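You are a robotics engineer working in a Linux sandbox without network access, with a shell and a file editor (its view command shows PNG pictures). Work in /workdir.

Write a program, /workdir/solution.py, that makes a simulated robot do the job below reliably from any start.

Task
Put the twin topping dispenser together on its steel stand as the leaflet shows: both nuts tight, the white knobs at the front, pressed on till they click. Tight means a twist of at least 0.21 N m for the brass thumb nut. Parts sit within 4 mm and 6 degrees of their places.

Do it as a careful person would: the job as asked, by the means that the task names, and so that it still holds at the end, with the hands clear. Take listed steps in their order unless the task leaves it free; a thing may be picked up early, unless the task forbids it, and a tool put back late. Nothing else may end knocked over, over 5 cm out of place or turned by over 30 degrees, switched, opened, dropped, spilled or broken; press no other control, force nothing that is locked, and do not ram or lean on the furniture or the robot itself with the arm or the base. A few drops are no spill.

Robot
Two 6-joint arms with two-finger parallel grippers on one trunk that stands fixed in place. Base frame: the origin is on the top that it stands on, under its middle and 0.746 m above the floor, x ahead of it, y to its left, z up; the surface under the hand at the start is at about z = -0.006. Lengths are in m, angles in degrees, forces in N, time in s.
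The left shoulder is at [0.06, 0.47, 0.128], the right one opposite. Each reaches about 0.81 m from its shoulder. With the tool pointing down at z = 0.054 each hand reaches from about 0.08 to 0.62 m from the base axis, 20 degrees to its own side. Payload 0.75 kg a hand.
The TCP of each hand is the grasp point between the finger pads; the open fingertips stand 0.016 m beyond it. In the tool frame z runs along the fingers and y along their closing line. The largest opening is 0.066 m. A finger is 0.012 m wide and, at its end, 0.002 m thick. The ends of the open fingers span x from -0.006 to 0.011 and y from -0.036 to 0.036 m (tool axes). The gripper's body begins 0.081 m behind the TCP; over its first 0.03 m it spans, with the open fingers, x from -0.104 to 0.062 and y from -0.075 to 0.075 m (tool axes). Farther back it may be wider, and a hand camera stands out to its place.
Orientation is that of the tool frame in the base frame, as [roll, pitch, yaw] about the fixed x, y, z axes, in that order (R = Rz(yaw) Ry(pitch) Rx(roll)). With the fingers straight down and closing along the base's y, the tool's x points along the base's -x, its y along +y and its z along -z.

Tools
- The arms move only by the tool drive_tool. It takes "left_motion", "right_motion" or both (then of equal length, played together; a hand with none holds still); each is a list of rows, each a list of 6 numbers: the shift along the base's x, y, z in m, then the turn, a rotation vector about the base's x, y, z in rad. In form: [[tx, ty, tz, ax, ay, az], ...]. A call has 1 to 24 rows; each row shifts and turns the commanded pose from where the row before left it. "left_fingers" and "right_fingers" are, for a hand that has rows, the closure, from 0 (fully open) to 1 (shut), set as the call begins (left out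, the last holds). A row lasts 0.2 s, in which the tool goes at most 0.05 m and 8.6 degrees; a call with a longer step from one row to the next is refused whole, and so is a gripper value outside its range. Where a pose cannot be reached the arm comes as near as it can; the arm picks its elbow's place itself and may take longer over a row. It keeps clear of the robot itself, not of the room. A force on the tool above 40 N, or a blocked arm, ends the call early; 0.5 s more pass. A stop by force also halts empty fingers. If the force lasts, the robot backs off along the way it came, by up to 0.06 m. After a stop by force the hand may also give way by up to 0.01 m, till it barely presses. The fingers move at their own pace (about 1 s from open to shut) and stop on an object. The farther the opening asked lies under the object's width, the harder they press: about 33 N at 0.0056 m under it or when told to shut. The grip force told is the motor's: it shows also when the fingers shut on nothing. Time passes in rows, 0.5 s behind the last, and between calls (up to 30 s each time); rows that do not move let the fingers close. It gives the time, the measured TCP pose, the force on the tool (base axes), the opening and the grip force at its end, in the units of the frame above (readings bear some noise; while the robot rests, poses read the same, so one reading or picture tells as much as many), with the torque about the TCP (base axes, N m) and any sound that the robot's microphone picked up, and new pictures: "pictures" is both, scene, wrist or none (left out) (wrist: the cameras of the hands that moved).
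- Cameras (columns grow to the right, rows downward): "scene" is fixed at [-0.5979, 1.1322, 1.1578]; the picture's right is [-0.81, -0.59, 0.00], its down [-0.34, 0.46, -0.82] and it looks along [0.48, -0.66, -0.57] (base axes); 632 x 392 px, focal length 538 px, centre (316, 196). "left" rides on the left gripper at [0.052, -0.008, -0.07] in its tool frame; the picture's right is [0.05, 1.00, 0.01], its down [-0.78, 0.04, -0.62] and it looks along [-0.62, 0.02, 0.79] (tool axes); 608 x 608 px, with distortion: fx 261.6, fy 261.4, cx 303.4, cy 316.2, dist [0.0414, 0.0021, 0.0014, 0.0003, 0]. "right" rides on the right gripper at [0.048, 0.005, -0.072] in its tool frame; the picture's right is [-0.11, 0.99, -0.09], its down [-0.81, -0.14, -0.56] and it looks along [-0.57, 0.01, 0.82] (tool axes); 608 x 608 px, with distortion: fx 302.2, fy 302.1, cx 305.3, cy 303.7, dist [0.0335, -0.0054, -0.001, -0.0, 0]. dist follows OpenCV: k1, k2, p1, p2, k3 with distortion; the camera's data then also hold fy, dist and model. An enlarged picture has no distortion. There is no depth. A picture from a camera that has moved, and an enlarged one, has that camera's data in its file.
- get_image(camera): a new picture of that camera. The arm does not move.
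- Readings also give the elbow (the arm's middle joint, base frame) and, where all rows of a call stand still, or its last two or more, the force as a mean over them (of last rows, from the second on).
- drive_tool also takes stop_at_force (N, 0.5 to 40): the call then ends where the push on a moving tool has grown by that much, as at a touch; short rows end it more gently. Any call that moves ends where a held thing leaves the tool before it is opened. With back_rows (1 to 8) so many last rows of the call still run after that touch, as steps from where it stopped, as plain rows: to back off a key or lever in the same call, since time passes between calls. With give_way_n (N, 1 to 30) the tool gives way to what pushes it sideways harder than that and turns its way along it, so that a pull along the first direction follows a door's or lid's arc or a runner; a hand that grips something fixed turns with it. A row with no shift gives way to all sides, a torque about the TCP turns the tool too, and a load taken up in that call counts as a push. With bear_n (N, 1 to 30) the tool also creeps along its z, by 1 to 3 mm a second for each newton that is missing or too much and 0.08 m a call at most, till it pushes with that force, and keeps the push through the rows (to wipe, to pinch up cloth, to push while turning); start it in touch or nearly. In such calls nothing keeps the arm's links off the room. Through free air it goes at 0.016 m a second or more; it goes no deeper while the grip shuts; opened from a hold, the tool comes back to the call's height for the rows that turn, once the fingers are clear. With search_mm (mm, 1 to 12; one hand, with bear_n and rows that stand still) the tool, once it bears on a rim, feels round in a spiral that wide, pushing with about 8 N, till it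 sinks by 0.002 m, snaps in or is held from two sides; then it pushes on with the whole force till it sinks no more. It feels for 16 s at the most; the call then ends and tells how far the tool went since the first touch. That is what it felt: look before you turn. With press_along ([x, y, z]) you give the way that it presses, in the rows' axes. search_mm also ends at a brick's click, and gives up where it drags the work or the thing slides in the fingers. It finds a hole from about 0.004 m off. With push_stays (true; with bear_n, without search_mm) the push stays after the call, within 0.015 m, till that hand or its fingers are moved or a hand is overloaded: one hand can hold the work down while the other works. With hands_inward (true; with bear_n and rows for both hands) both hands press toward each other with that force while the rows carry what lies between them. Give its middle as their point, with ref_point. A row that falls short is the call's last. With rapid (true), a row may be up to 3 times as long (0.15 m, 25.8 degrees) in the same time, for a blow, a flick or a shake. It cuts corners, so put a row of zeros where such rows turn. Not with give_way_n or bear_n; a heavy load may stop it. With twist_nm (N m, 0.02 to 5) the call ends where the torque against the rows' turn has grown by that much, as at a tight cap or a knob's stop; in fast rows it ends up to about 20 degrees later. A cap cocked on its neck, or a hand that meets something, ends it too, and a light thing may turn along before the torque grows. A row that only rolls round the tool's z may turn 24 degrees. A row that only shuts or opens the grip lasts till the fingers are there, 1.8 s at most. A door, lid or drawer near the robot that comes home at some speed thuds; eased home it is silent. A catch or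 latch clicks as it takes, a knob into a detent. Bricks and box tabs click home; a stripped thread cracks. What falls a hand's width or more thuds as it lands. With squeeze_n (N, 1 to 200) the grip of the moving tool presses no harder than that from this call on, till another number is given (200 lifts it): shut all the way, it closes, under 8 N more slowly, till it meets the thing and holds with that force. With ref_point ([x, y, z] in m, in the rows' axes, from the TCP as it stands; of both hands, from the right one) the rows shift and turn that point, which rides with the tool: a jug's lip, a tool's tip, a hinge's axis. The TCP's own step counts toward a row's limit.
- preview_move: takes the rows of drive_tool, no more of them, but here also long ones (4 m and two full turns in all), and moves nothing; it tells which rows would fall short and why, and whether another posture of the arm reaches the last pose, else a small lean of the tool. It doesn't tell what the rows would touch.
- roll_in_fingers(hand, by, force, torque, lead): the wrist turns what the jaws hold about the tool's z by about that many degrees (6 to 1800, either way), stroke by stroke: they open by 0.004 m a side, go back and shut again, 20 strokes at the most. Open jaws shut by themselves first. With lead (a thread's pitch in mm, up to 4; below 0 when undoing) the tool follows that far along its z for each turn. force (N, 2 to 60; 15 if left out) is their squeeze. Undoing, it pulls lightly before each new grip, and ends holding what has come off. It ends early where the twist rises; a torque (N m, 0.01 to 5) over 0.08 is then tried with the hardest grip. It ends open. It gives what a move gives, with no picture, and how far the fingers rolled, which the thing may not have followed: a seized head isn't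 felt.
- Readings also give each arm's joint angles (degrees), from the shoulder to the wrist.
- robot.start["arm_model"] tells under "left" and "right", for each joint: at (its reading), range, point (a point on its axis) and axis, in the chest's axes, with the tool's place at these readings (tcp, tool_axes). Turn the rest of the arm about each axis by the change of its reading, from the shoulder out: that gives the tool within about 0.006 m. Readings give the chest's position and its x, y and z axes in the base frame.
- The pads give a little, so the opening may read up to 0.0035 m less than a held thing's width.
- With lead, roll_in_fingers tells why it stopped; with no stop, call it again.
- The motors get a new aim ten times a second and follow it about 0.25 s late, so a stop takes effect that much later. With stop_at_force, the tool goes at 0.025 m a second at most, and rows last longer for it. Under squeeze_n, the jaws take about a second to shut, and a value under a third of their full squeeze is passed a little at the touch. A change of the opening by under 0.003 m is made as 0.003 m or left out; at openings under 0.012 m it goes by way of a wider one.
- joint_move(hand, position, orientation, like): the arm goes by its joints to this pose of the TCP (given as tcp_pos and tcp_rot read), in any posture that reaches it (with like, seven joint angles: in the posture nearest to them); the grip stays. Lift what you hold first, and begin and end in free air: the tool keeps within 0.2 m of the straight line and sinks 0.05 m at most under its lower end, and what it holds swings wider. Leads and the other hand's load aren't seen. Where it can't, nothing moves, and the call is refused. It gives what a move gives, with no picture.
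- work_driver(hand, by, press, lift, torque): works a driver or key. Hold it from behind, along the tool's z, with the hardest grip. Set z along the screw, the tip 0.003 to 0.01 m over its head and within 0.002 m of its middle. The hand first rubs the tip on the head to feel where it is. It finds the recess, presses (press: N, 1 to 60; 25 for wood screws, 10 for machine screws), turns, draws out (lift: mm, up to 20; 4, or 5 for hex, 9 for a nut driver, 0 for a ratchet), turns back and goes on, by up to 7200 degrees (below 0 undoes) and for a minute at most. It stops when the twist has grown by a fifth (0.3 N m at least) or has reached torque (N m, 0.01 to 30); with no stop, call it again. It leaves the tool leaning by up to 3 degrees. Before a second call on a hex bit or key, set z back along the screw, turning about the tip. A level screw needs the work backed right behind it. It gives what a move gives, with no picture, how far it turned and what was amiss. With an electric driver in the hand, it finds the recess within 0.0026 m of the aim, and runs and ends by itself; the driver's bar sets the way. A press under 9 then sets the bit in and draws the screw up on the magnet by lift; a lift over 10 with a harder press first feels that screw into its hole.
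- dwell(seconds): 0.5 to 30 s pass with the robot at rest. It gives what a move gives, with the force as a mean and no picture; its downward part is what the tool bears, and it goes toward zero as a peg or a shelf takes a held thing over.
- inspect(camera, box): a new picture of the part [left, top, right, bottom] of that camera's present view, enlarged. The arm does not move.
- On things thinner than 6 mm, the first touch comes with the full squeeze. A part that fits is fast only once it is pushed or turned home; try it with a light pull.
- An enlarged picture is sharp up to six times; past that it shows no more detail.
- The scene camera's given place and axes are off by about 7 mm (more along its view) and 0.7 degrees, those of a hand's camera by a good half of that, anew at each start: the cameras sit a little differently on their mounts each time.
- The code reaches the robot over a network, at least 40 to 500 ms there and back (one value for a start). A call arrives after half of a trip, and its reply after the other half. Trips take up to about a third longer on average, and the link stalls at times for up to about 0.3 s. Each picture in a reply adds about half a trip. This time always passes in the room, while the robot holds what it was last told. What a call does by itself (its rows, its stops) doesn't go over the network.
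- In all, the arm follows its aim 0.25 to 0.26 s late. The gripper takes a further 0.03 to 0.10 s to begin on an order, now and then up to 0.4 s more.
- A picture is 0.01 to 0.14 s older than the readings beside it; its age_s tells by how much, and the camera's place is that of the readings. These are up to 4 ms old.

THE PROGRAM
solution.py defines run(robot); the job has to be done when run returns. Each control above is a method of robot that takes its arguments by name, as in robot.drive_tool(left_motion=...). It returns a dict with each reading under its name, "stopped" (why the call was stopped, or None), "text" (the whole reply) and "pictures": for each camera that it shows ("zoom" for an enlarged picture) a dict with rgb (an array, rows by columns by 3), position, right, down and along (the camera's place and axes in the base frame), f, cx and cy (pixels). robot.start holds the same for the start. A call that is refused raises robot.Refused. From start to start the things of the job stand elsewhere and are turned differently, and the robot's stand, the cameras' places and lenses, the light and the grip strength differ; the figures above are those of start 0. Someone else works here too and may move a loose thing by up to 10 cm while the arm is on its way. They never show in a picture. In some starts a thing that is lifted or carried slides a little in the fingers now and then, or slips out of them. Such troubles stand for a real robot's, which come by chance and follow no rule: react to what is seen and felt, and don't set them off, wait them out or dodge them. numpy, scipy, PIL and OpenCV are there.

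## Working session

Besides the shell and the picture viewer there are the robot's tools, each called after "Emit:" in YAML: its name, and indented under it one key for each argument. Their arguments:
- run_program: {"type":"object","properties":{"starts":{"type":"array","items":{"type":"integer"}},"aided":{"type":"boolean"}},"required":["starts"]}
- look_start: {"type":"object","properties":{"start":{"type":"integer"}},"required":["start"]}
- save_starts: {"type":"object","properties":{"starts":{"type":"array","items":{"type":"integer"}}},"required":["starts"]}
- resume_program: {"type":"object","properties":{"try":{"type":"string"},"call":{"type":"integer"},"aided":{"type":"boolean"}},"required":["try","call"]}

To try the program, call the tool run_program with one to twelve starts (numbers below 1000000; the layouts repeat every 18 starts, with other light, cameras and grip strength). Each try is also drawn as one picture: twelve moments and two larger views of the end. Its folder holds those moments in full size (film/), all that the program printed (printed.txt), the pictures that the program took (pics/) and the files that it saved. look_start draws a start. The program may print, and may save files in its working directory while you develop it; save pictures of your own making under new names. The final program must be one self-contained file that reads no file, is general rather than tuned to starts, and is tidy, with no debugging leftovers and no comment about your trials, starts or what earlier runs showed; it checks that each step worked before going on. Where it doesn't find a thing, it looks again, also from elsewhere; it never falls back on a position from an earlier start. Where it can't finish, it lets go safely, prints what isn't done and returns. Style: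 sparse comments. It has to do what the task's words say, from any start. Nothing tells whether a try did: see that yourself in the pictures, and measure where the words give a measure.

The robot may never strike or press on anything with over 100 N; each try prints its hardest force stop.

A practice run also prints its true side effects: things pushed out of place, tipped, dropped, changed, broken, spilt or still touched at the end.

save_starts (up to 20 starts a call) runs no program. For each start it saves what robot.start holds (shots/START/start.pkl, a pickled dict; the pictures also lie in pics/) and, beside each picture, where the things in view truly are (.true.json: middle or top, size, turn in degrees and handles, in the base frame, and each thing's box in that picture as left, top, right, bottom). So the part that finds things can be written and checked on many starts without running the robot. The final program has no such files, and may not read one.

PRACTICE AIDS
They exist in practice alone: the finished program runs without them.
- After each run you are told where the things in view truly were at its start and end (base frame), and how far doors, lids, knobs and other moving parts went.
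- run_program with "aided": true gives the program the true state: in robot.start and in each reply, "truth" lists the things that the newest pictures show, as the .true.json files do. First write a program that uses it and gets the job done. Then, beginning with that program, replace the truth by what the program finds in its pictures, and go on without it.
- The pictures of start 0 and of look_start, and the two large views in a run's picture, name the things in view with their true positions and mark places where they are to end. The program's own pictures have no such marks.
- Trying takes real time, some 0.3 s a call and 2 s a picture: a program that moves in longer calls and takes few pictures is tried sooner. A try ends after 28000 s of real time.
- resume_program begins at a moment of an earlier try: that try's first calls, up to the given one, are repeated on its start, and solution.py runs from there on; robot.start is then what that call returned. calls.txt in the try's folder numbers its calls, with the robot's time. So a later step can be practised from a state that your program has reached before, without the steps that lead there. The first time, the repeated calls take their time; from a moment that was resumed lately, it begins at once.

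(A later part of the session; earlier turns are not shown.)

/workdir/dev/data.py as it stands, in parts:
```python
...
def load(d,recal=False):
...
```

Emit:
run_program:
  starts: [0,2,3,10,11,12]
  aided: true

```text
start 0: the program ran to its end; ended at 440 s after 146 calls; force stops 0; side effects: none; picture: runs/065_start0/film.png
truly, at the start (base frame, m): spill dish middle [0.035, 0.874, 0.004], turned -68.0 degrees; dispenser bridge middle [0.122, 1.272, 0.01], turned 99.0 degrees; topping chute middle [-0.015, 1.653, 0.021], turned -92.0 degrees; paddle wheel middle [0.125, 1.56, 0.014], turned -107.0 degrees; topping hopper middle [0.328, 1.633, 0.056], turned -37.0 degrees; hopper lid middle [0.176, 1.654, 0.008], turned 83.0 degrees; topping chute middle [0.146, 1.021, 0.021], turned -163.0 degrees; paddle wheel middle [0.293, 0.929, 0.014], turned -90.0 degrees; topping hopper middle [0.446, 1.219, 0.056], turned 164.0 degrees; hopper lid middle [0.245, 0.769, 0.008], turned -31.0 degrees; brass thumb nut middle [0.268, 1.469, 0.002], turned -25.0 degrees; paddle knob middle [0.009, 1.57, 0.016], turned -104.0 degrees; brass thumb nut middle [0.269, 1.062, 0.002], turned -114.0 degrees; paddle knob middle [0.006, 1.498, 0.015], turned 88.0 degrees; wooden o letter middle [0.227, 0.28, 0.034], turned -85.0 degrees; leaflet middle [0.611, 0.049, 0.126], turned -85.0 degrees
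truly, at the end (base frame, m): spill dish middle [0.035, 0.874, 0.004], turned -68.0 degrees; dispenser bridge middle [0.122, 1.272, 0.01], turned 99.0 degrees; topping chute middle [-0.015, 1.653, 0.021], turned -92.0 degrees; paddle wheel middle [0.125, 1.56, 0.014], turned -107.0 degrees; topping hopper middle [0.328, 1.633, 0.056], turned -37.0 degrees; hopper lid middle [0.176, 1.654, 0.008], turned 83.0 degrees; topping chute middle [0.146, 1.021, 0.021], turned -163.0 degrees; paddle wheel middle [0.293, 0.929, 0.014], turned -90.0 degrees; topping hopper middle [0.446, 1.219, 0.056], turned 164.0 degrees; hopper lid middle [0.245, 0.769, 0.008], turned -31.0 degrees; brass thumb nut middle [0.268, 1.469, 0.002], turned -25.0 degrees; paddle knob middle [0.009, 1.57, 0.016], turned -104.0 degrees; brass thumb nut middle [0.269, 1.062, 0.002], turned -114.0 degrees; paddle knob middle [0.006, 1.498, 0.015], turned 88.0 degrees; wooden m letter middle [0.396, 0.294, 0.034], turned 95.0 degrees; wooden o letter middle [0.227, 0.28, 0.034], turned -85.0 degrees
146 ERROR  call last):
  File "solution.py", line 2298, in run
    job.survey(); save_survey(); TAP.log=[]
    ~~~~~~~~~~^^
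  File "solution.py", line 1661, in survey
    raise Failed("the stand is nowhere to be seen")
<run_path>.Failed: the stand is nowhere to be seen

start 2: the program ran to its end; ended at 2528 s after 1155 calls; force stops 0; side effects: none; picture: runs/065_start2/film.png
truly, at the start (base frame, m): spill dish middle [0.23, -0.296, 0.002], turned -73.0 degrees; dispenser bridge middle [0.167, 0.036, 0.008], turned 89.0 degrees; topping chute middle [0.299, 0.213, 0.019], turned -56.0 degrees; paddle wheel middle [0.187, 0.313, 0.013], turned -101.0 degrees; topping hopper middle [0.436, 0.23, 0.055], turned 166.0 degrees; hopper lid middle [0.297, 0.455, 0.006], turned -61.0 degrees; topping chute middle [0.05, -0.272, 0.019], turned -132.0 degrees; paddle wheel middle [0.424, -0.25, 0.013], turned -85.0 degrees; topping hopper middle [0.46, 0.013, 0.055], turned 102.0 degrees; hopper lid middle [0.435, -0.451, 0.006], turned -174.0 degrees; brass thumb nut middle [0.077, 0.121, 0.0], turned -111.0 degrees; paddle knob middle [0.03, 0.309, 0.014], turned 104.0 degrees; brass thumb nut middle [0.272, -0.21, 0.0], turned -78.0 degrees; paddle knob middle [0.047, 0.242, 0.014], turned -68.0 degrees; leaflet middle [0.615, -0.273, 0.115], turned -81.0 degrees
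truly, at the end (base frame, m): spill dish middle [0.295, 0.008, 0.015], turned -83.0 degrees; dispenser bridge middle [0.294, 0.01, 0.101], turned 96.0 degrees; topping chute middle [0.289, 0.059, 0.108], turned -84.0 degrees; topping hopper middle [0.288, 0.059, 0.187], turned -84.0 degrees; hopper lid middle [0.288, 0.058, 0.255], turned 96.0 degrees; topping chute middle [0.3, -0.04, 0.108], turned -85.0 degrees; topping hopper middle [0.3, -0.04, 0.187], turned -85.0 degrees; hopper lid middle [0.3, -0.04, 0.255], turned 95.0 degrees; brass thumb nut middle [0.28, 0.132, 0.113], turned -178.0 degrees; paddle knob middle [0.245, 0.054, 0.133], turned -84.0 degrees; brass thumb nut middle [0.309, -0.115, 0.113], turned -108.0 degrees; paddle knob middle [0.256, -0.045, 0.133], turned -84.0 degrees; leaflet middle [0.616, -0.273, 0.115], turned -81.0 degrees; knob rest middle [0.038, 0.277, -0.003], turned -75.0 degrees
136 FAILED a nut was DROPPED
740 FAILED a hopper was DROPPED
890 FAILED a knob was DROPPED
1155 DONE The dispenser is put together.

start 3: the program ran to its end; ended at 2565 s after 1508 calls; force stops 0; side effects: none; picture: runs/065_start3/film.png
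truly, at the start (base frame, m): spill dish middle [0.157, -0.207, 0.009], turned -178.0 degrees; dispenser bridge middle [0.268, 0.043, 0.015], turned 88.0 degrees; topping chute middle [0.516, 0.027, 0.028], turned 52.0 degrees; paddle wheel middle [0.519, 0.368, 0.02], turned -125.0 degrees; topping hopper middle [0.558, 0.206, 0.066], turned 25.0 degrees; hopper lid middle [0.432, 0.256, 0.014], turned 144.0 degrees; topping chute middle [0.237, -0.32, 0.028], turned -113.0 degrees; paddle wheel middle [0.336, -0.342, 0.02], turned -112.0 degrees; topping hopper middle [0.421, -0.208, 0.066], turned 101.0 degrees; hopper lid middle [0.442, -0.37, 0.014], turned 173.0 degrees; brass thumb nut middle [0.177, 0.153, 0.007], turned 79.0 degrees; paddle knob middle [0.198, 0.332, 0.021], turned 78.0 degrees; brass thumb nut middle [0.133, -0.003, 0.007], turned 32.0 degrees; paddle knob middle [0.183, 0.261, 0.021], turned 78.0 degrees; dispenser stand middle [0.39, 0.029, 0.066], turned -93.0 degrees; bridge rest middle [0.268, 0.043, 0.005], turned -92.0 degrees
truly, at the end (base frame, m): spill dish middle [0.389, 0.029, 0.023], turned -94.0 degrees; dispenser bridge middle [0.389, 0.03, 0.116], turned 87.0 degrees; topping chute middle [0.496, -0.007, 0.027], turned 47.0 degrees; paddle wheel middle [0.519, 0.368, 0.02], turned -125.0 degrees; topping hopper middle [0.123, -0.055, 0.066], turned 1.0 degrees; hopper lid middle [0.432, 0.256, 0.014], turned 144.0 degrees; topping chute middle [0.387, -0.024, 0.124], turned 86.0 degrees; paddle wheel middle [0.336, -0.342, 0.02], turned -112.0 degrees; topping hopper middle [0.401, -0.223, 0.066], turned 111.0 degrees; hopper lid middle [0.442, -0.37, 0.014], turned 173.0 degrees; brass thumb nut middle [0.397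, 0.163, 0.129], turned 58.0 degrees; paddle knob middle [0.198, 0.332, 0.021], turned 78.0 degrees; brass thumb nut middle [0.382, -0.106, 0.129], turned -6.0 degrees; paddle knob middle [0.183, 0.261, 0.021], turned 78.0 degrees; leaflet middle [0.626, -0.346, 0.131], turned -96.0 degrees; dispenser stand middle [0.39, 0.029, 0.066], turned -93.0 degrees
94 FAILED a bridge was DROPPED
488 FAILED a chute was DROPPED
592 FAILED a chute has been moved
742 FAILED no hand can bring a chute to its seat
831 FAILED no hand can bring a chute to its seat
915 FAILED no hand can bring a chute to its seat
997 FAILED no hand can bring a chute to its seat
1088 FAILED no hand can bring a chute to its seat
1174 FAILED no hand can bring a chute to its seat
1259 FAILED no hand can bring a chute to its seat
1344 FAILED no hand can bring a chute to its seat
1431 FAILED no hand can bring a chute to its seat
1508 FAILED a hopper slipped out of the fingers
1508 ERROR , line 2309, in run
    job.assemble(); job.withdraw(); log('DONE',job.report())
    ~~~~~~~~~~~~^^
  File "solution.py", line 2186, in assemble
    raise Failed(trouble or f"too many tries with a {due}")
<run_path>.Failed: a hopper slipped out of the fingers

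start 10: the program ran to its end; ended at 3200 s after 1413 calls; force stops 0; side effects: none; picture: runs/065_start10/film.png
truly, at the start (base frame, m): spill dish middle [0.079, -0.241, 0.008], turned -5.0 degrees; dispenser bridge middle [0.205, 0.013, 0.014], turned 76.0 degrees; topping chute middle [0.293, 0.465, 0.025], turned 56.0 degrees; paddle wheel middle [0.486, 0.223, 0.018], turned -91.0 degrees; topping hopper middle [0.58, 0.001, 0.061], turned -116.0 degrees; hopper lid middle [0.524, 0.317, 0.012], turned -178.0 degrees; topping chute middle [0.248, -0.348, 0.025], turned 112.0 degrees; paddle wheel middle [0.351, -0.352, 0.018], turned -127.0 degrees; topping hopper middle [0.455, -0.279, 0.061], turned -108.0 degrees; hopper lid middle [0.481, -0.39, 0.012], turned 67.0 degrees; brass thumb nut middle [0.304, 0.215, 0.006], turned -114.0 degrees; paddle knob middle [0.177, 0.327, 0.02], turned -79.0 degrees; brass thumb nut middle [0.225, -0.211, 0.006], turned 161.0 degrees; paddle knob middle [0.195, 0.256, 0.02], turned 104.0 degrees; leaflet middle [0.652, -0.341, 0.124], turned -91.0 degrees; knob rest middle [0.186, 0.292, 0.003], turned -76.0 degrees
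truly, at the end (base frame, m): spill dish middle [0.378, -0.003, 0.021], turned -91.0 degrees; dispenser bridge middle [0.376, -0.005, 0.108], turned 88.0 degrees; topping chute middle [0.378, 0.046, 0.115], turned 89.0 degrees; paddle wheel middle [0.368, 0.045, 0.141], turned -90.0 degrees; topping hopper middle [0.378, 0.045, 0.196], turned -91.0 degrees; hopper lid middle [0.378, 0.045, 0.265], turned -91.0 degrees; topping chute middle [0.375, -0.056, 0.115], turned 89.0 degrees; paddle wheel middle [0.366, -0.056, 0.141], turned -90.0 degrees; topping hopper middle [0.375, -0.056, 0.196], turned -91.0 degrees; hopper lid middle [0.375, -0.057, 0.265], turned 89.0 degrees; brass thumb nut middle [0.379, 0.122, 0.12], turned 8.0 degrees; paddle knob middle [0.33, -0.056, 0.141], turned -90.0 degrees; brass thumb nut middle [0.373, -0.131, 0.12], turned -70.0 degrees; paddle knob middle [0.333, 0.045, 0.141], turned -90.0 degrees; knob rest middle [0.186, 0.292, 0.003], turned -76.0 degrees; leaflet middle [0.652, -0.341, 0.124], turned -91.0 degrees
42 FAILED a dish has been moved
197 FAILED a nut was DROPPED
254 FAILED a nut has been moved
468 FAILED a nut slipped out of the fingers
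704 FAILED a chute was DROPPED
1133 FAILED a knob was DROPPED
1413 DONE The dispenser is put together.

start 11: the program ran to its end; ended at 2725 s after 1325 calls; force stops 0; side effects: none; picture: runs/065_start11/film.png
truly, at the start (base frame, m): spill dish middle [0.274, -0.265, 0.008], turned -94.0 degrees; dispenser bridge middle [0.219, 0.097, 0.013], turned 90.0 degrees; topping chute middle [0.137, 0.32, 0.026], turned 34.0 degrees; paddle wheel middle [0.333, 0.459, 0.019], turned -110.0 degrees; topping hopper middle [0.546, 0.266, 0.064], turned 64.0 degrees; hopper lid middle [0.493, 0.434, 0.012], turned 33.0 degrees; topping chute middle [0.161, -0.307, 0.026], turned 2.0 degrees; paddle wheel middle [0.366, -0.268, 0.019], turned -84.0 degrees; topping hopper middle [0.566, 0.104, 0.064], turned -31.0 degrees; hopper lid middle [0.476, -0.165, 0.012], turned -142.0 degrees; brass thumb nut middle [0.35, 0.307, 0.006], turned 178.0 degrees; paddle knob middle [0.23, 0.403, 0.02], turned 90.0 degrees; brass thumb nut middle [0.227, -0.143, 0.006], turned 138.0 degrees; paddle knob middle [0.23, 0.335, 0.02], turned 90.0 degrees; dispenser stand middle [0.365, 0.088, 0.064], turned -81.0 degrees; bridge rest middle [0.212, 0.097, 0.003], turned -88.0 degrees
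truly, at the end (base frame, m): spill dish middle [0.364, 0.086, 0.022], turned -81.0 degrees; dispenser bridge middle [0.366, 0.088, 0.113], turned 99.0 degrees; topping chute middle [0.358, 0.14, 0.121], turned 99.0 degrees; topping hopper middle [0.357, 0.14, 0.206], turned 99.0 degrees; hopper lid middle [0.357, 0.141, 0.279], turned -81.0 degrees; topping hopper middle [0.374, 0.036, 0.206], turned -81.0 degrees; hopper lid middle [0.374, 0.036, 0.279], turned -81.0 degrees; brass thumb nut middle [0.345, 0.219, 0.126], turned 79.0 degrees; paddle knob middle [0.309, 0.133, 0.148], turned -81.0 degrees; paddle knob middle [0.329, 0.028, 0.148], turned -80.0 degrees; knob rest middle [0.23, 0.369, 0.002], turned -90.0 degrees; wooden n letter middle [0.298, -0.77, 0.037], turned -87.0 degrees; wooden r letter middle [0.383, -0.766, 0.037], turned 93.0 degrees; wooden g letter middle [0.468, -0.762, 0.037], turned -87.0 degrees; dispenser stand middle [0.365, 0.088, 0.064], turned -81.0 degrees; leaflet middle [0.656, -0.209, 0.124], turned -91.0 degrees
241 FAILED a nut was DROPPED
610 FAILED a chute was DROPPED
906 FAILED a hopper was DROPPED
1051 FAILED a knob was DROPPED
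1325 DONE The dispenser is put together.

start 12: the program ran to its end; ended at 2311 s after 1175 calls; force stops 0; side effects: none; picture: runs/065_start12/film.png
truly, at the start (base frame, m): spill dish middle [0.254, -0.467, 0.008], turned -11.0 degrees; dispenser bridge middle [0.229, 0.038, 0.014], turned -91.0 degrees; topping chute middle [0.521, 0.173, 0.024], turned -36.0 degrees; paddle wheel middle [0.487, 0.305, 0.018], turned -65.0 degrees; topping hopper middle [0.409, 0.455, 0.058], turned 23.0 degrees; hopper lid middle [0.591, 0.297, 0.012], turned -19.0 degrees; topping chute middle [0.405, 0.172, 0.024], turned -87.0 degrees; paddle wheel middle [0.438, -0.388, 0.018], turned -97.0 degrees; topping hopper middle [0.408, -0.242, 0.058], turned -3.0 degrees; hopper lid middle [0.228, -0.279, 0.012], turned 128.0 degrees; brass thumb nut middle [0.336, 0.273, 0.006], turned 115.0 degrees; paddle knob middle [0.266, 0.394, 0.02], turned 60.0 degrees; brass thumb nut middle [0.334, -0.249, 0.006], turned -82.0 degrees; paddle knob middle [0.228, 0.327, 0.02], turned -32.0 degrees; dispenser stand middle [0.376, -0.027, 0.058], turned -96.0 degrees; bridge rest middle [0.239, 0.055, 0.005], turned -115.0 degrees
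truly, at the end (base frame, m): spill dish middle [0.377, -0.026, 0.021], turned 84.0 degrees; dispenser bridge middle [0.376, -0.027, 0.101], turned -96.0 degrees; topping chute middle [0.381, 0.019, 0.108], turned -96.0 degrees; topping hopper middle [0.381, 0.019, 0.182], turned 84.0 degrees; hopper lid middle [0.382, 0.019, 0.247], turned -96.0 degrees; topping chute middle [0.372, -0.074, 0.108], turned -96.0 degrees; topping hopper middle [0.372, -0.075, 0.182], turned -96.0 degrees; hopper lid middle [0.372, -0.075, 0.247], turned 84.0 degrees; paddle knob middle [0.34, 0.024, 0.131], turned -97.0 degrees; brass thumb nut middle [0.365, -0.144, 0.112], turned -127.0 degrees; paddle knob middle [0.331, -0.07, 0.131], turned -96.0 degrees; knob rest middle [0.247, 0.36, 0.003], turned -120.0 degrees; leaflet middle [0.642, -0.242, 0.128], turned -96.0 degrees
95 FAILED a bridge was DROPPED
597 FAILED a chute was DROPPED
752 FAILED a wheel was DROPPED
1175 DONE The dispenser is put together.
```

View /workdir/runs/065_start0/film.png

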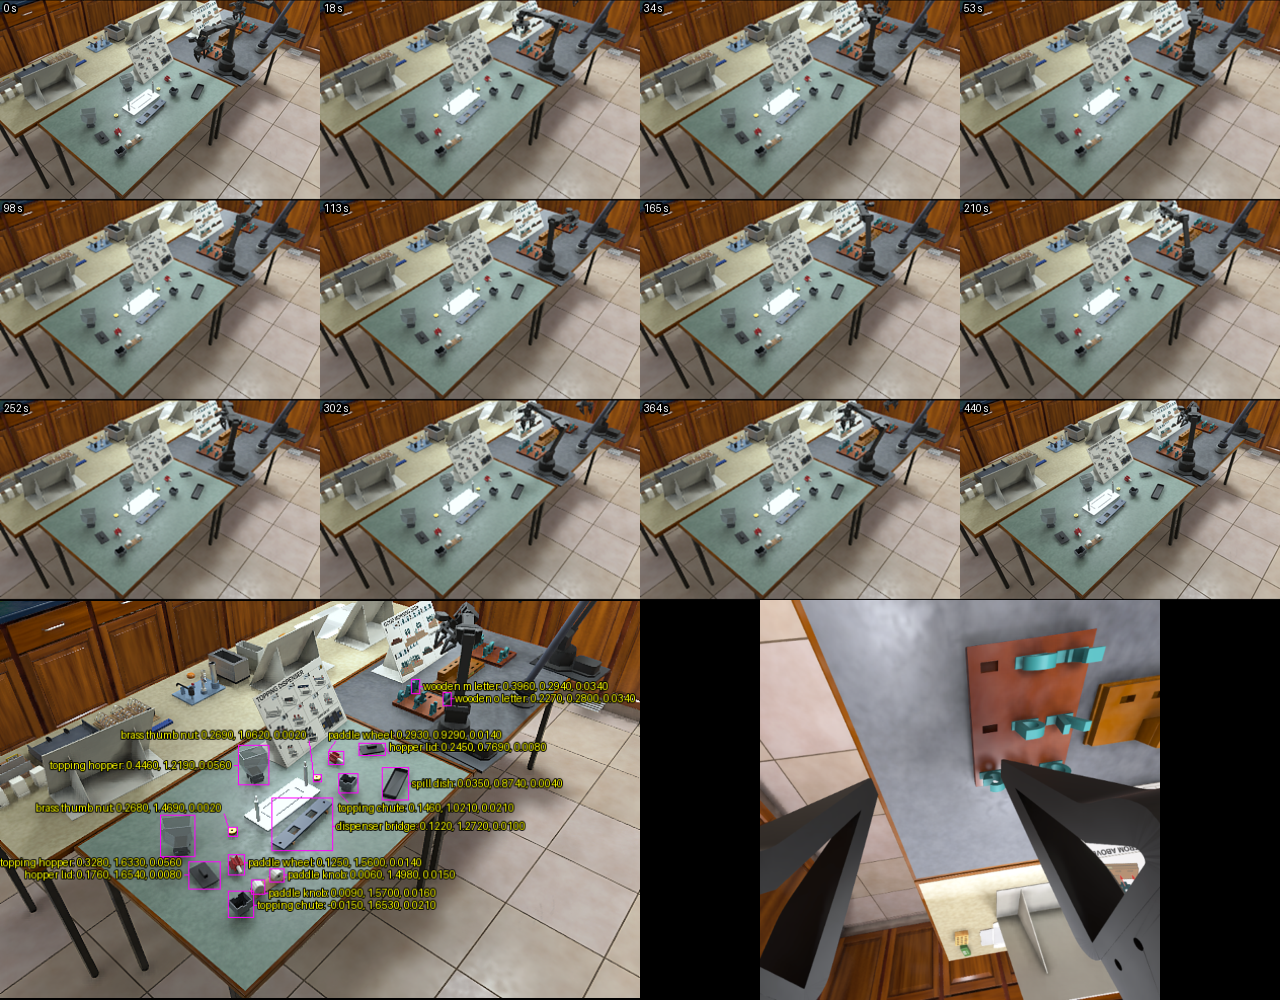

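```bash
cd /workdir; grep -v anchor runs/065_start0/log.txt | cut -c1-250 | head -30; python3 - <<'E'
import pickle
for r in ('064_start0','065_start0'):
    s=pickle.load(open(f'/workdir/runs/{r}/start.pkl','rb'))
    print(r,{k:s[k] for k in ('time','left_tcp_pos','right_tcp_pos','chest position')}, s['pictures']['scene']['position'], s['pictures']['scene']['rgb'].shape)
    print(s['text'][:900])
E
```

```text
53 refit [0.13, 0.13, 0.12, 0.11, 0.11, 0.11, 0.11, 0.12, 0.12, 0.13, 0.13, 0.11, 0.1, 0.1, 0.12, 0.11, 0.11, 0.12, 0.09, 0.09, 0.09, 0.08, 0.12, 0.11]
53 refit [0.12, 0.12, 0.12, 0.11, 0.11, 0.12, 0.14, 0.12, 0.11, 0.1, 0.12, 0.11, 0.11, 0.11, 0.11, 0.12, 0.1, 0.08, 0.1, 0.08, 0.1, 0.1, 0.11, 0.09]
53 refit [0.12, 0.12, 0.12, 0.11, 0.11, 0.12, 0.13, 0.12, 0.11, 0.1, 0.12, 0.11, 0.11, 0.11, 0.11, 0.11, 0.1, 0.08, 0.1, 0.08, 0.1, 0.1, 0.11, 0.09]
53 refit [0.13, 0.12, 0.13, 0.11, 0.11, 0.12, 0.14, 0.12, 0.11, 0.1, 0.12, 0.11, 0.11, 0.11, 0.11, 0.12, 0.1, 0.08, 0.1, 0.08, 0.1, 0.1, 0.11, 0.1]
53 rated stand [(0.13, '[237.0 -64.6 63.8]', 1.0), (0.13, '[235.2 -44.1 63.9]', 1.0), (0.13, '[235.1 -44.0 63.9]', 1.0), (0.12, '[235.1 -44.0 63.9]', 1.0)]
53 search 4 []
67 refit [0.18, 0.2, 0.2, 0.2, 0.18, 0.17, 0.18, 0.19, 0.19, 0.2, 0.2, 0.19, 0.21, 0.21, 0.17, 0.18, 0.19, 0.19, 0.18, 0.17, 0.19, 0.19, 0.18, 0.17]
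67 refit [0.2, 0.19, 0.19, 0.2, 0.2, 0.16, 0.16, 0.16, 0.18, 0.19, 0.17, 0.14, 0.15, 0.16, 0.15, 0.16, 0.18, 0.14, 0.13, 0.13, 0.15, 0.16, 0.15, 0.15]
67 refit [0.19, 0.2, 0.2, 0.2, 0.18, 0.17, 0.17, 0.15, 0.19, 0.12, 0.13, 0.13, 0.18, 0.15, 0.14, 0.15, 0.1, 0.13, 0.12, 0.14, 0.16, 0.16, 0.16, 0.12]
67 refit [0.19, 0.19, 0.19, 0.18, 0.18, 0.18, 0.17, 0.16, 0.19, 0.15, 0.11, 0.13, 0.17, 0.15, 0.15, 0.16, 0.11, 0.11, 0.11, 0.14, 0.15, 0.15, 0.12, 0.12]
67 rated stand [(0.19, '[438.4 -81.4 64.8]', 1.0), (0.19, '[15.8 -285.7 63.9]', 1.0), (0.19, '[48.6 -278.4 65.2]', 1.0), (0.18, '[64.9 -279.4 64.6]', 1.0)]
67 search 4 []
79 rated stand []
79 search 4 []
95 refit [0.24, 0.23, 0.22, 0.22, 0.23, 0.23, 0.24, 0.24, 0.23, 0.21, 0.22, 0.22, 0.2, 0.22, 0.22, 0.19, 0.17, 0.23, 0.19, 0.2, 0.18, 0.18, 0.22, 0.22]
95 refit [0.2, 0.19, 0.18, 0.18, 0.19, 0.2, 0.17, 0.18, 0.17, 0.19, 0.19, 0.18, 0.18, 0.17, 0.19, 0.19, 0.17, 0.19, 0.18, 0.16, 0.19, 0.18, 0.18, 0.18]
95 refit [0.15, 0.16, 0.17, 0.19, 0.16, 0.15, 0.15, 0.14, 0.13, 0.15, 0.2, 0.2, 0.18, 0.14, 0.12, 0.14, 0.13, 0.15, 0.2, 0.2, 0.18, 0.15, 0.13, 0.15]
95 refit [0.18, 0.18, 0.17, 0.2, 0.2, 0.17, 0.17, 0.18, 0.15, 0.17, 0.18, 0.18, 0.21, 0.17, 0.16, 0.14, 0.14, 0.13, 0.19, 0.19, 0.21, 0.17, 0.18, 0.15]
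95 rated stand [(0.24, '[558.5 362.5 64.1]', 1.0), (0.18, '[534.3 421.5 64.6]', 1.0), (0.18, '[470.4 376.9 64.2]', 1.0), (0.18, '[507.3 233.1 64.4]', 1.0)]
95 search 4 []
113 refit [0.15, 0.13, 0.13, 0.13, 0.12, 0.13, 0.12, 0.16, 0.16, 0.12, 0.13, 0.12, 0.12, 0.12, 0.17, 0.16, 0.13, 0.12, 0.13, 0.13, 0.11, 0.1, 0.18, 0.16]
113 refit [0.14, 0.14, 0.14, 0.12, 0.13, 0.12, 0.14, 0.14, 0.15, 0.13, 0.1, 0.1, 0.1, 0.1, 0.11, 0.14, 0.14, 0.11, 0.09, 0.1, 0.09, 0.09, 0.1, 0.11]
113 refit [0.14, 0.14, 0.15, 0.15, 0.14, 0.14, 0.14, 0.14, 0.12, 0.12, 0.14, 0.12, 0.11, 0.12, 0.14, 0.14, 0.11, 0.11, 0.08, 0.06, 0.1, 0.09, 0.08, 0.1]
113 refit [0.11, 0.12, 0.1, 0.1, 0.09, 0.11, 0.12, 0.11, 0.11, 0.09, 0.1, 0.08, 0.11, 0.11, 0.11, 0.1, 0.09, 0.09, 0.1, 0.09, 0.11, 0.1, 0.13, 0.07]
113 rated stand [(0.13, '[-72.2 -238.1 65.0]', 1.0), (0.12, '[60.4 -293.5 63.8]', 1.0), (0.12, '[195.0 -414.8 62.8]', 1.0), (0.12, '[-78.4 -349.9 64.8]', 1.0)]
113 search 4 []
128 refit [0.17, 0.17, 0.16, 0.16, 0.17, 0.16, 0.16, 0.15, 0.16, 0.15, 0.14, 0.13, 0.15, 0.19, 0.2, 0.14, 0.15, 0.15, 0.13, 0.13, 0.15, 0.18, 0.16, 0.17]
128 refit [0.15, 0.15, 0.16, 0.15, 0.15, 0.14, 0.15, 0.16, 0.15, 0.13, 0.15, 0.13, 0.14, 0.17, 0.18, 0.16, 0.14, 0.13, 0.12, 0.16, 0.13, 0.18, 0.2, 0.18]
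128 refit [0.14, 0.14, 0.13, 0.13, 0.14, 0.12, 0.14, 0.14, 0.14, 0.11, 0.11, 0.13, 0.13, 0.13, 0.12, 0.14, 0.1, 0.1, 0.1, 0.12, 0.12, 0.13, 0.13, 0.14]
128 refit [0.14, 0.15, 0.15, 0.14, 0.14, 0.14, 0.14, 0.15, 0.14, 0.14, 0.12, 0.15, 0.14, 0.2, 0.17, 0.14, 0.14, 0.12, 0.11, 0.13, 0.15, 0.21, 0.19, 0.14]
064_start0 {'time': 0.0, 'left_tcp_pos': [0.3949, 0.4694, 0.2026], 'right_tcp_pos': [0.2663, -0.3904, 0.3325], 'chest position': [0.0001, -0.0001, 0.128]} [-0.5979  1.1322  1.1578] (392, 632, 3)
time: 0.0
left_tcp_pos: [0.3949, 0.4694, 0.2026]
left_tcp_rot: [179.9, -0.9, 179.7]
left_force: [-0.2, -0.3, -0.2]
left_ft_torque: [0.0, -0.03, 0.02]
left_gripper_width: 0.0659
left_grasp_force: 0.0
left_joint angles: [0.2, -3.8, 0.0, 99.3, -0.1, 85.4, -0.2]
left_elbow: [0.1, 0.4702, 0.4311]
right_tcp_pos: [0.2663, -0.3904, 0.3325]
right_tcp_rot: [-179.7, -0.4, 180.0]
right_force: [-0.1, -1.6, 0.0]
right_ft_torque: [-0.02, -0.06, -0.01]
right_gripper_width: 0.0659
right_grasp_force: 0.1
right_joint angles: [21.2, -22.3, 0.0, 92.0, -0.2, 110.8, 21.2]
right_elbow: [0.0051, -0.4911, 0.4281]
chest position: [0.0001, -0.0001, 0.128]
chest axes: [[1.0, 0.0, 0.0], [0.0, 1.0, 0.0], [0.0, 0.0, 1.0]]
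065_start0 {'time': 0.0, 'left_tcp_pos': [0.0666, 0.8311, 0.2702], 'right_tcp_pos': [0.2888, 0.0081, 0.2086], 'chest position': [0.0001, -0.0001, 0.128]} [-0.9083  2.1891  1.3234] (392, 632, 3)
time: 0.0
left_tcp_pos: [0.0666, 0.8311, 0.2702]
left_tcp_rot: [-179.0, -0.1, -179.7]
left_force: [-0.2, -0.5, -0.2]
left_ft_torque: [0.02, -0.01, 0.02]
left_gripper_width: 0.0659
left_grasp_force: 0.0
left_joint angles: [-89.0, 1.6, 0.0, 80.0, -0.1, 99.4, -88.7]
left_elbow: [0.061, 0.5382, 0.4261]
right_tcp_pos: [0.2888, 0.0081, 0.2086]
right_tcp_rot: [-179.1, -0.4, -179.8]
right_force: [-0.9, -3.3, -0.7]
right_ft_torque: [0.03, -0.05, -0.01]
right_gripper_width: 0.0659
right_grasp_force: 0.1
right_joint angles: [64.4, 45.2, 0.0, 23.0, 0.1, 112.8, 64.2]
right_elbow: [0.1701, -0.2401, 0.2971]
chest position: [0.0001, -0.0001, 0.128]
chest axes: [[1.0, -0.0004, 0.0], [0.0004, 1.0, 0.0], [0.0, 0.0, 1.0]]
```

Emit:
look_start:
  start: 0

```text
time: 0.0
left_tcp_pos: [0.3949, 0.4694, 0.2026]
left_tcp_rot: [179.9, -0.9, 179.7]
left_force: [-0.2, -0.3, -0.2]
left_ft_torque: [0.0, -0.03, 0.02]
left_gripper_width: 0.0659
left_grasp_force: 0.0
left_joint angles: [0.2, -3.8, 0.0, 99.3, -0.1, 85.4, -0.2]
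left_elbow: [0.1, 0.4702, 0.4311]
right_tcp_pos: [0.2663, -0.3904, 0.3325]
right_tcp_rot: [-179.7, -0.4, 180.0]
right_force: [-0.1, -1.6, 0.0]
right_ft_torque: [-0.02, -0.06, -0.01]
right_gripper_width: 0.0659
right_grasp_force: 0.1
right_joint angles: [21.2, -22.3, 0.0, 92.0, -0.2, 110.8, 21.2]
right_elbow: [0.0051, -0.4911, 0.4281]
chest position: [0.0001, -0.0001, 0.128]
chest axes: [[1.0, 0.0, 0.0], [0.0, 1.0, 0.0], [0.0, 0.0, 1.0]]
pictures: runs/066_start0/pics/000_scene.png, runs/066_start0/pics/000_right.png, runs/066_start0/pics/000_left.png
```

```bash
cd /workdir && for r in runs/0[3-6]*_start*; do [ -f $r/start.pkl ] && python3 - "$r" <<'E'
import pickle,sys
s=pickle.load(open(sys.argv[1]+'/start.pkl','rb')); print(sys.argv[1].split('_')[1],s['left_tcp_pos'],s['right_tcp_pos'],s['pictures']['scene']['position'])
E
done | sort | uniq -c | sort -k2,2V
```

```text
      1 start0 [0.0666, 0.8311, 0.2702] [0.2888, 0.0081, 0.2086] [-0.9083  2.1891  1.3234]
      3 start0 [0.3949, 0.4694, 0.2026] [0.2663, -0.3904, 0.3325] [-0.5979  1.1322  1.1578]
      3 start1 [0.2663, 0.1105, 0.2829] [0.3287, -0.127, 0.2059] [-0.1522 -0.6307  1.277 ]
      3 start2 [0.3949, 0.4708, 0.2028] [0.2889, -0.3498, 0.3239] [-0.4107  0.4357  0.9219]
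      3 start3 [0.3461, 0.0653, 0.2388] [0.3721, -0.2905, 0.2383] [-0.5389 -1.1735  1.2115]
      5 start4 [0.3461, 0.0664, 0.2118] [0.3074, -0.2837, 0.2931] [-0.6423 -1.1458  1.2404]
      3 start5 [0.2873, 0.0166, 0.2134] [0.4037, -0.4262, 0.2578] [-0.3245  0.6846  1.2583]
      3 start6 [0.3489, 0.0461, 0.2059] [0.293, -0.1967, 0.2755] [-0.343   1.0863  1.379 ]
      1 start7 [0.3953, 0.4704, 0.2035] [0.3415, -0.4677, 0.3126] [-0.344   0.6644  0.7352]
      2 start8 [0.3952, 0.4712, 0.2032] [0.2996, -0.347, 0.3382] [ 0.2299 -0.7024  0.9601]
      1 start9 [0.3962, 0.4692, 0.2701] [0.3489, -0.4343, 0.2752] [-0.2825  0.5515  0.8991]
      4 start10 [0.3963, 0.4693, 0.2695] [0.4004, -0.4049, 0.275] [-0.1869  0.6197  0.9262]
     14 start11 [0.3451, 0.0701, 0.2127] [0.3445, -0.2344, 0.2603] [-0.1065  0.8587  1.1757]
     13 start12 [0.351, 0.0264, 0.2142] [0.3448, -0.2354, 0.242] [-0.2611 -1.0899  1.402 ]
      1 start13 [0.2883, -0.0042, 0.2072] [0.3156, -0.3654, 0.2578] [-0.343   0.7073  1.224 ]
      2 start14 [0.2878, 0.0042, 0.2113] [0.4023, -0.3741, 0.2683] [-0.0896 -0.1855  1.4328]
      1 start15 [0.4014, 0.5924, 0.1982] [0.3021, -0.2884, 0.3127] [ 0.0511 -0.565   0.9817]
      1 start16 [0.3299, 0.1228, 0.2059] [0.3555, -0.2178, 0.2062] [-0.2053 -1.0986  0.9214]
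      3 start17 [0.3341, 0.1117, 0.2101] [0.3012, -0.1837, 0.2528] [-0.2609 -0.9727  0.9504]
```

```bash
cd /workdir; awk '$1>=470 && $1<=835' runs/065_start3/log.txt | grep -v "anchor\|trim\|measure\|stroke\| at \|slide\|width\|refit" | cut -c1-220; echo; awk '$1>=1480' runs/065_start3/log.txt | grep -v "anchor\|trim" | cut -c1-200 | head -20
```

```text
470 seated [-0.6 -0.1 -0.6 | 0.6 -0.6 0.0] 0.676
470 checkpoint 1357 s cpu 103 MB 534
470 == chute 1 left 0 lean 20 0.0603 [-55.0, 23.0, 77.0, 17.0, 69.0, -50.0]
476 look [0.9 -1.0 -1.3 | 0.0 0.0 -0.1] 0.621
486 held [-0.3 0.6 0.2 | 0.1 0.1 0.2] 0.687
488 FAILED a chute was DROPPED
488 checkpoint 1390 s cpu 104 MB 534
502 stand [-0.5 -0.1 1.0 | 0.0 0.1 -0.0] 0.615 0.55
502 checkpoint 1419 s cpu 107 MB 534
514 rated chute [(0.45, '[474.4 320.2 27.3]', 0.0), (0.53, '[493.1 -13.3 25.3]', 0.44), (0.53, '[493.1 -13.4 25.3]', 0.44), (0.47, '[494.4 309.3 24.4]', -0.96)]
514 search 4 [(array([0.51, 0.01, 0.01]), array([-0.01,  0.9 ,  0.44]), 0.5309940846312485)]
514 == room chute hopper left [120.0 -60.0 -2.9]
517 look [-0.3 0.0 0.3 | 0.1 0.0 0.0] 0.58
528 held [-2.0 0.3 -0.8 | 0.1 0.2 -0.1] 0.566
532 held [0.5 1.1 -1.6 | 0.5 -0.0 -0.5] 0.353
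536 == room chute hopper right [400.0 -220.0 -2.9]
541 look [-0.8 -0.2 0.7 | 0.0 0.0 0.1] 0.614
547 held [0.2 -0.5 -0.5 | 0.2 0.0 0.2] 0.595
550 held [-0.0 0.0 0.0 | 0.0 0.0 -0.0] 0.606
554 == room chute hopper right [400.0 -220.0 -2.9]
557 look [-0.3 -0.3 0.2 | -0.0 0.0 0.3] 0.627
562 held [0.1 -0.4 0.1 | 0.3 0.1 0.1] 0.593
565 held [0.0 -0.0 -0.0 | -0.0 -0.0 -0.0] 0.607
569 == room chute hopper right [400.0 -220.0 -2.9]
572 look [0.4 -0.1 0.4 | -0.0 0.0 -0.1] 0.626
582 held [-0.1 0.1 -0.3 | 0.2 0.1 0.1] 0.608
585 held [0.0 0.0 0.0 | 0.0 0.0 0.0] 0.607
589 == chute -1 right 0 lean 30 0.0495 [46.0, 22.0, 80.0, 27.0, 54.0, 127.0]
592 look [1.5 -1.1 0.0 | 0.0 0.0 -7.4] 0.036
592 FAILED a chute has been moved
592 checkpoint 1653 s cpu 151 MB 534
608 stand [-0.5 0.1 0.9 | 0.0 0.1 -0.0] 0.618 0.561
608 checkpoint 1686 s cpu 153 MB 534
626 rated chute [(0.46, '[213.2 -272.4 25.3]', 1.0), (0.41, '[112.8 -34.1 26.2]', 0.38), (0.34, '[110.7 -27.3 21.7]', 0.32), (0.3, '[299.0 -21.6 26.1]', -1.0)]
626 search 4 [(array([ 0.21, -0.27, -0.  ]), array([-0., -0.,  1.]), 0.46403467512089286)]
626 == room chute hopper right [400.0 -220.0 -2.9]
630 look [0.1 -0.0 0.1 | -0.0 0.0 0.0] 0.626
635 held [-0.1 -0.6 -0.1 | 0.1 0.0 0.1] 0.591
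638 held [0.0 -0.0 -0.0 | -0.0 0.0 -0.0] 0.606
642 == room chute hopper right [400.0 -220.0 -2.9]
645 look [0.0 -0.2 0.4 | -0.0 0.0 0.1] 0.643
651 held [0.1 -0.5 -0.2 | 0.2 0.1 0.1] 0.607
654 held [0.0 -0.0 -0.0 | -0.0 -0.0 0.0] 0.606
658 == room chute hopper right [400.0 -220.0 -2.9]
661 look [-0.1 -0.2 0.4 | -0.0 0.0 -0.2] 0.628
673 held [0.4 -0.7 0.0 | 0.1 -0.0 0.0] 0.603
676 held [0.0 -0.0 0.0 | -0.0 -0.0 -0.0] 0.61
680 == room chute hopper right [400.0 -220.0 -2.9]
683 look [0.3 -0.4 0.2 | -0.0 0.0 -0.0] 0.635
691 held [0.1 -0.5 -0.1 | 0.0 0.0 0.0] 0.598
694 held [0.0 -0.0 -0.0 | -0.0 -0.0 -0.0] 0.599
698 == chute -1 right 0 lean 20 0.0495 [48.0, 27.0, 70.0, 17.0, 66.0, 135.0]
701 look [0.5 -0.5 0.6 | -0.0 0.0 0.1] 0.6
710 held [0.8 -0.8 0.1 | -0.3 0.3 0.1] 0.574
742 seated [0.5 0.6 0.5 | 0.0 -0.3 -0.5] 0.742
742 checkpoint 2050 s cpu 200 MB 534
742 FAILED no hand can bring a chute to its seat
742 checkpoint 2050 s cpu 200 MB 534
758 stand [0.5 0.0 0.8 | -0.0 0.1 0.0] 0.635 0.539
758 == room chute hopper right [400.0 -220.0 -2.9]
763 look [0.3 -0.0 0.2 | 0.0 0.0 0.4] 0.633
770 held [0.2 -0.9 -0.2 | -0.0 -0.0 0.1] 0.617
773 held [0.0 -0.0 0.0 | -0.0 -0.0 -0.0] 0.614
777 == room chute hopper right [400.0 -220.0 -2.9]
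780 look [0.2 -0.2 0.5 | -0.0 0.0 -0.1] 0.639
786 held [-0.0 0.0 -0.5 | 0.0 -0.1 0.1] 0.597
789 held [-0.0 -0.0 -0.0 | -0.0 0.0 0.0] 0.606
793 == room chute hopper right [400.0 -220.0 -2.9]
796 look [0.4 -0.1 1.5 | 0.0 0.0 0.2] 0.636
807 held [0.6 0.1 -0.6 | 0.5 0.1 -0.1] 0.603
810 held [0.0 -0.0 0.0 | -0.0 -0.0 0.0] 0.602
814 == room chute hopper right [400.0 -220.0 -2.9]
817 look [0.0 -0.0 0.6 | 0.0 0.0 -0.2] 0.631
824 held [0.7 -0.8 -0.6 | 0.1 -0.0 -0.0] 0.594
827 held [-0.0 0.0 0.0 | 0.0 0.0 0.0] 0.601
831 FAILED no hand can bring a chute to its seat
831 checkpoint 2213 s cpu 209 MB 534

1483 == room chute hopper right [400.0 -220.0 -2.9]
1486 look [0.4 0.2 0.6 | 0.0 0.0 0.1] 0.644
1492 width 0.0598 0.0603 [0.1 0.2 -1.0 | 0.2 0.4 0.2]
1494 held [-0.2 -0.3 -0.4 | 0.1 0.0 0.1] 0.612
1497 held [0.0 -0.0 0.0 | -0.0 -0.0 0.0] 0.606
1501 == room chute hopper right [400.0 -220.0 -2.9]
1504 look [0.1 -0.2 0.4 | -0.0 0.0 0.0] 0.642
1507 width 0.0598 0.0603 [0.0 -0.7 0.9 | -0.1 0.1 0.1]
1508   > drive_tool stopped in row 7 (right hand): the held thing left the tool; the commanded pose is now the measured one
1508 FAILED a hopper slipped out of the fingers
1508 checkpoint 3396 s cpu 283 MB 534
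1508 ERROR , line 2309, in run
    job.assemble(); job.withdraw(); log('DONE',job.report())
    ~~~~~~~~~~~~^^
  File "solution.py", line 2186, in assemble
    raise Failed(trouble or f"too many tries with a {due}")
<run_path>.Failed: a hopper slipped out of the fingers
1508 checkpoint 3396 s cpu 283 MB 534
```

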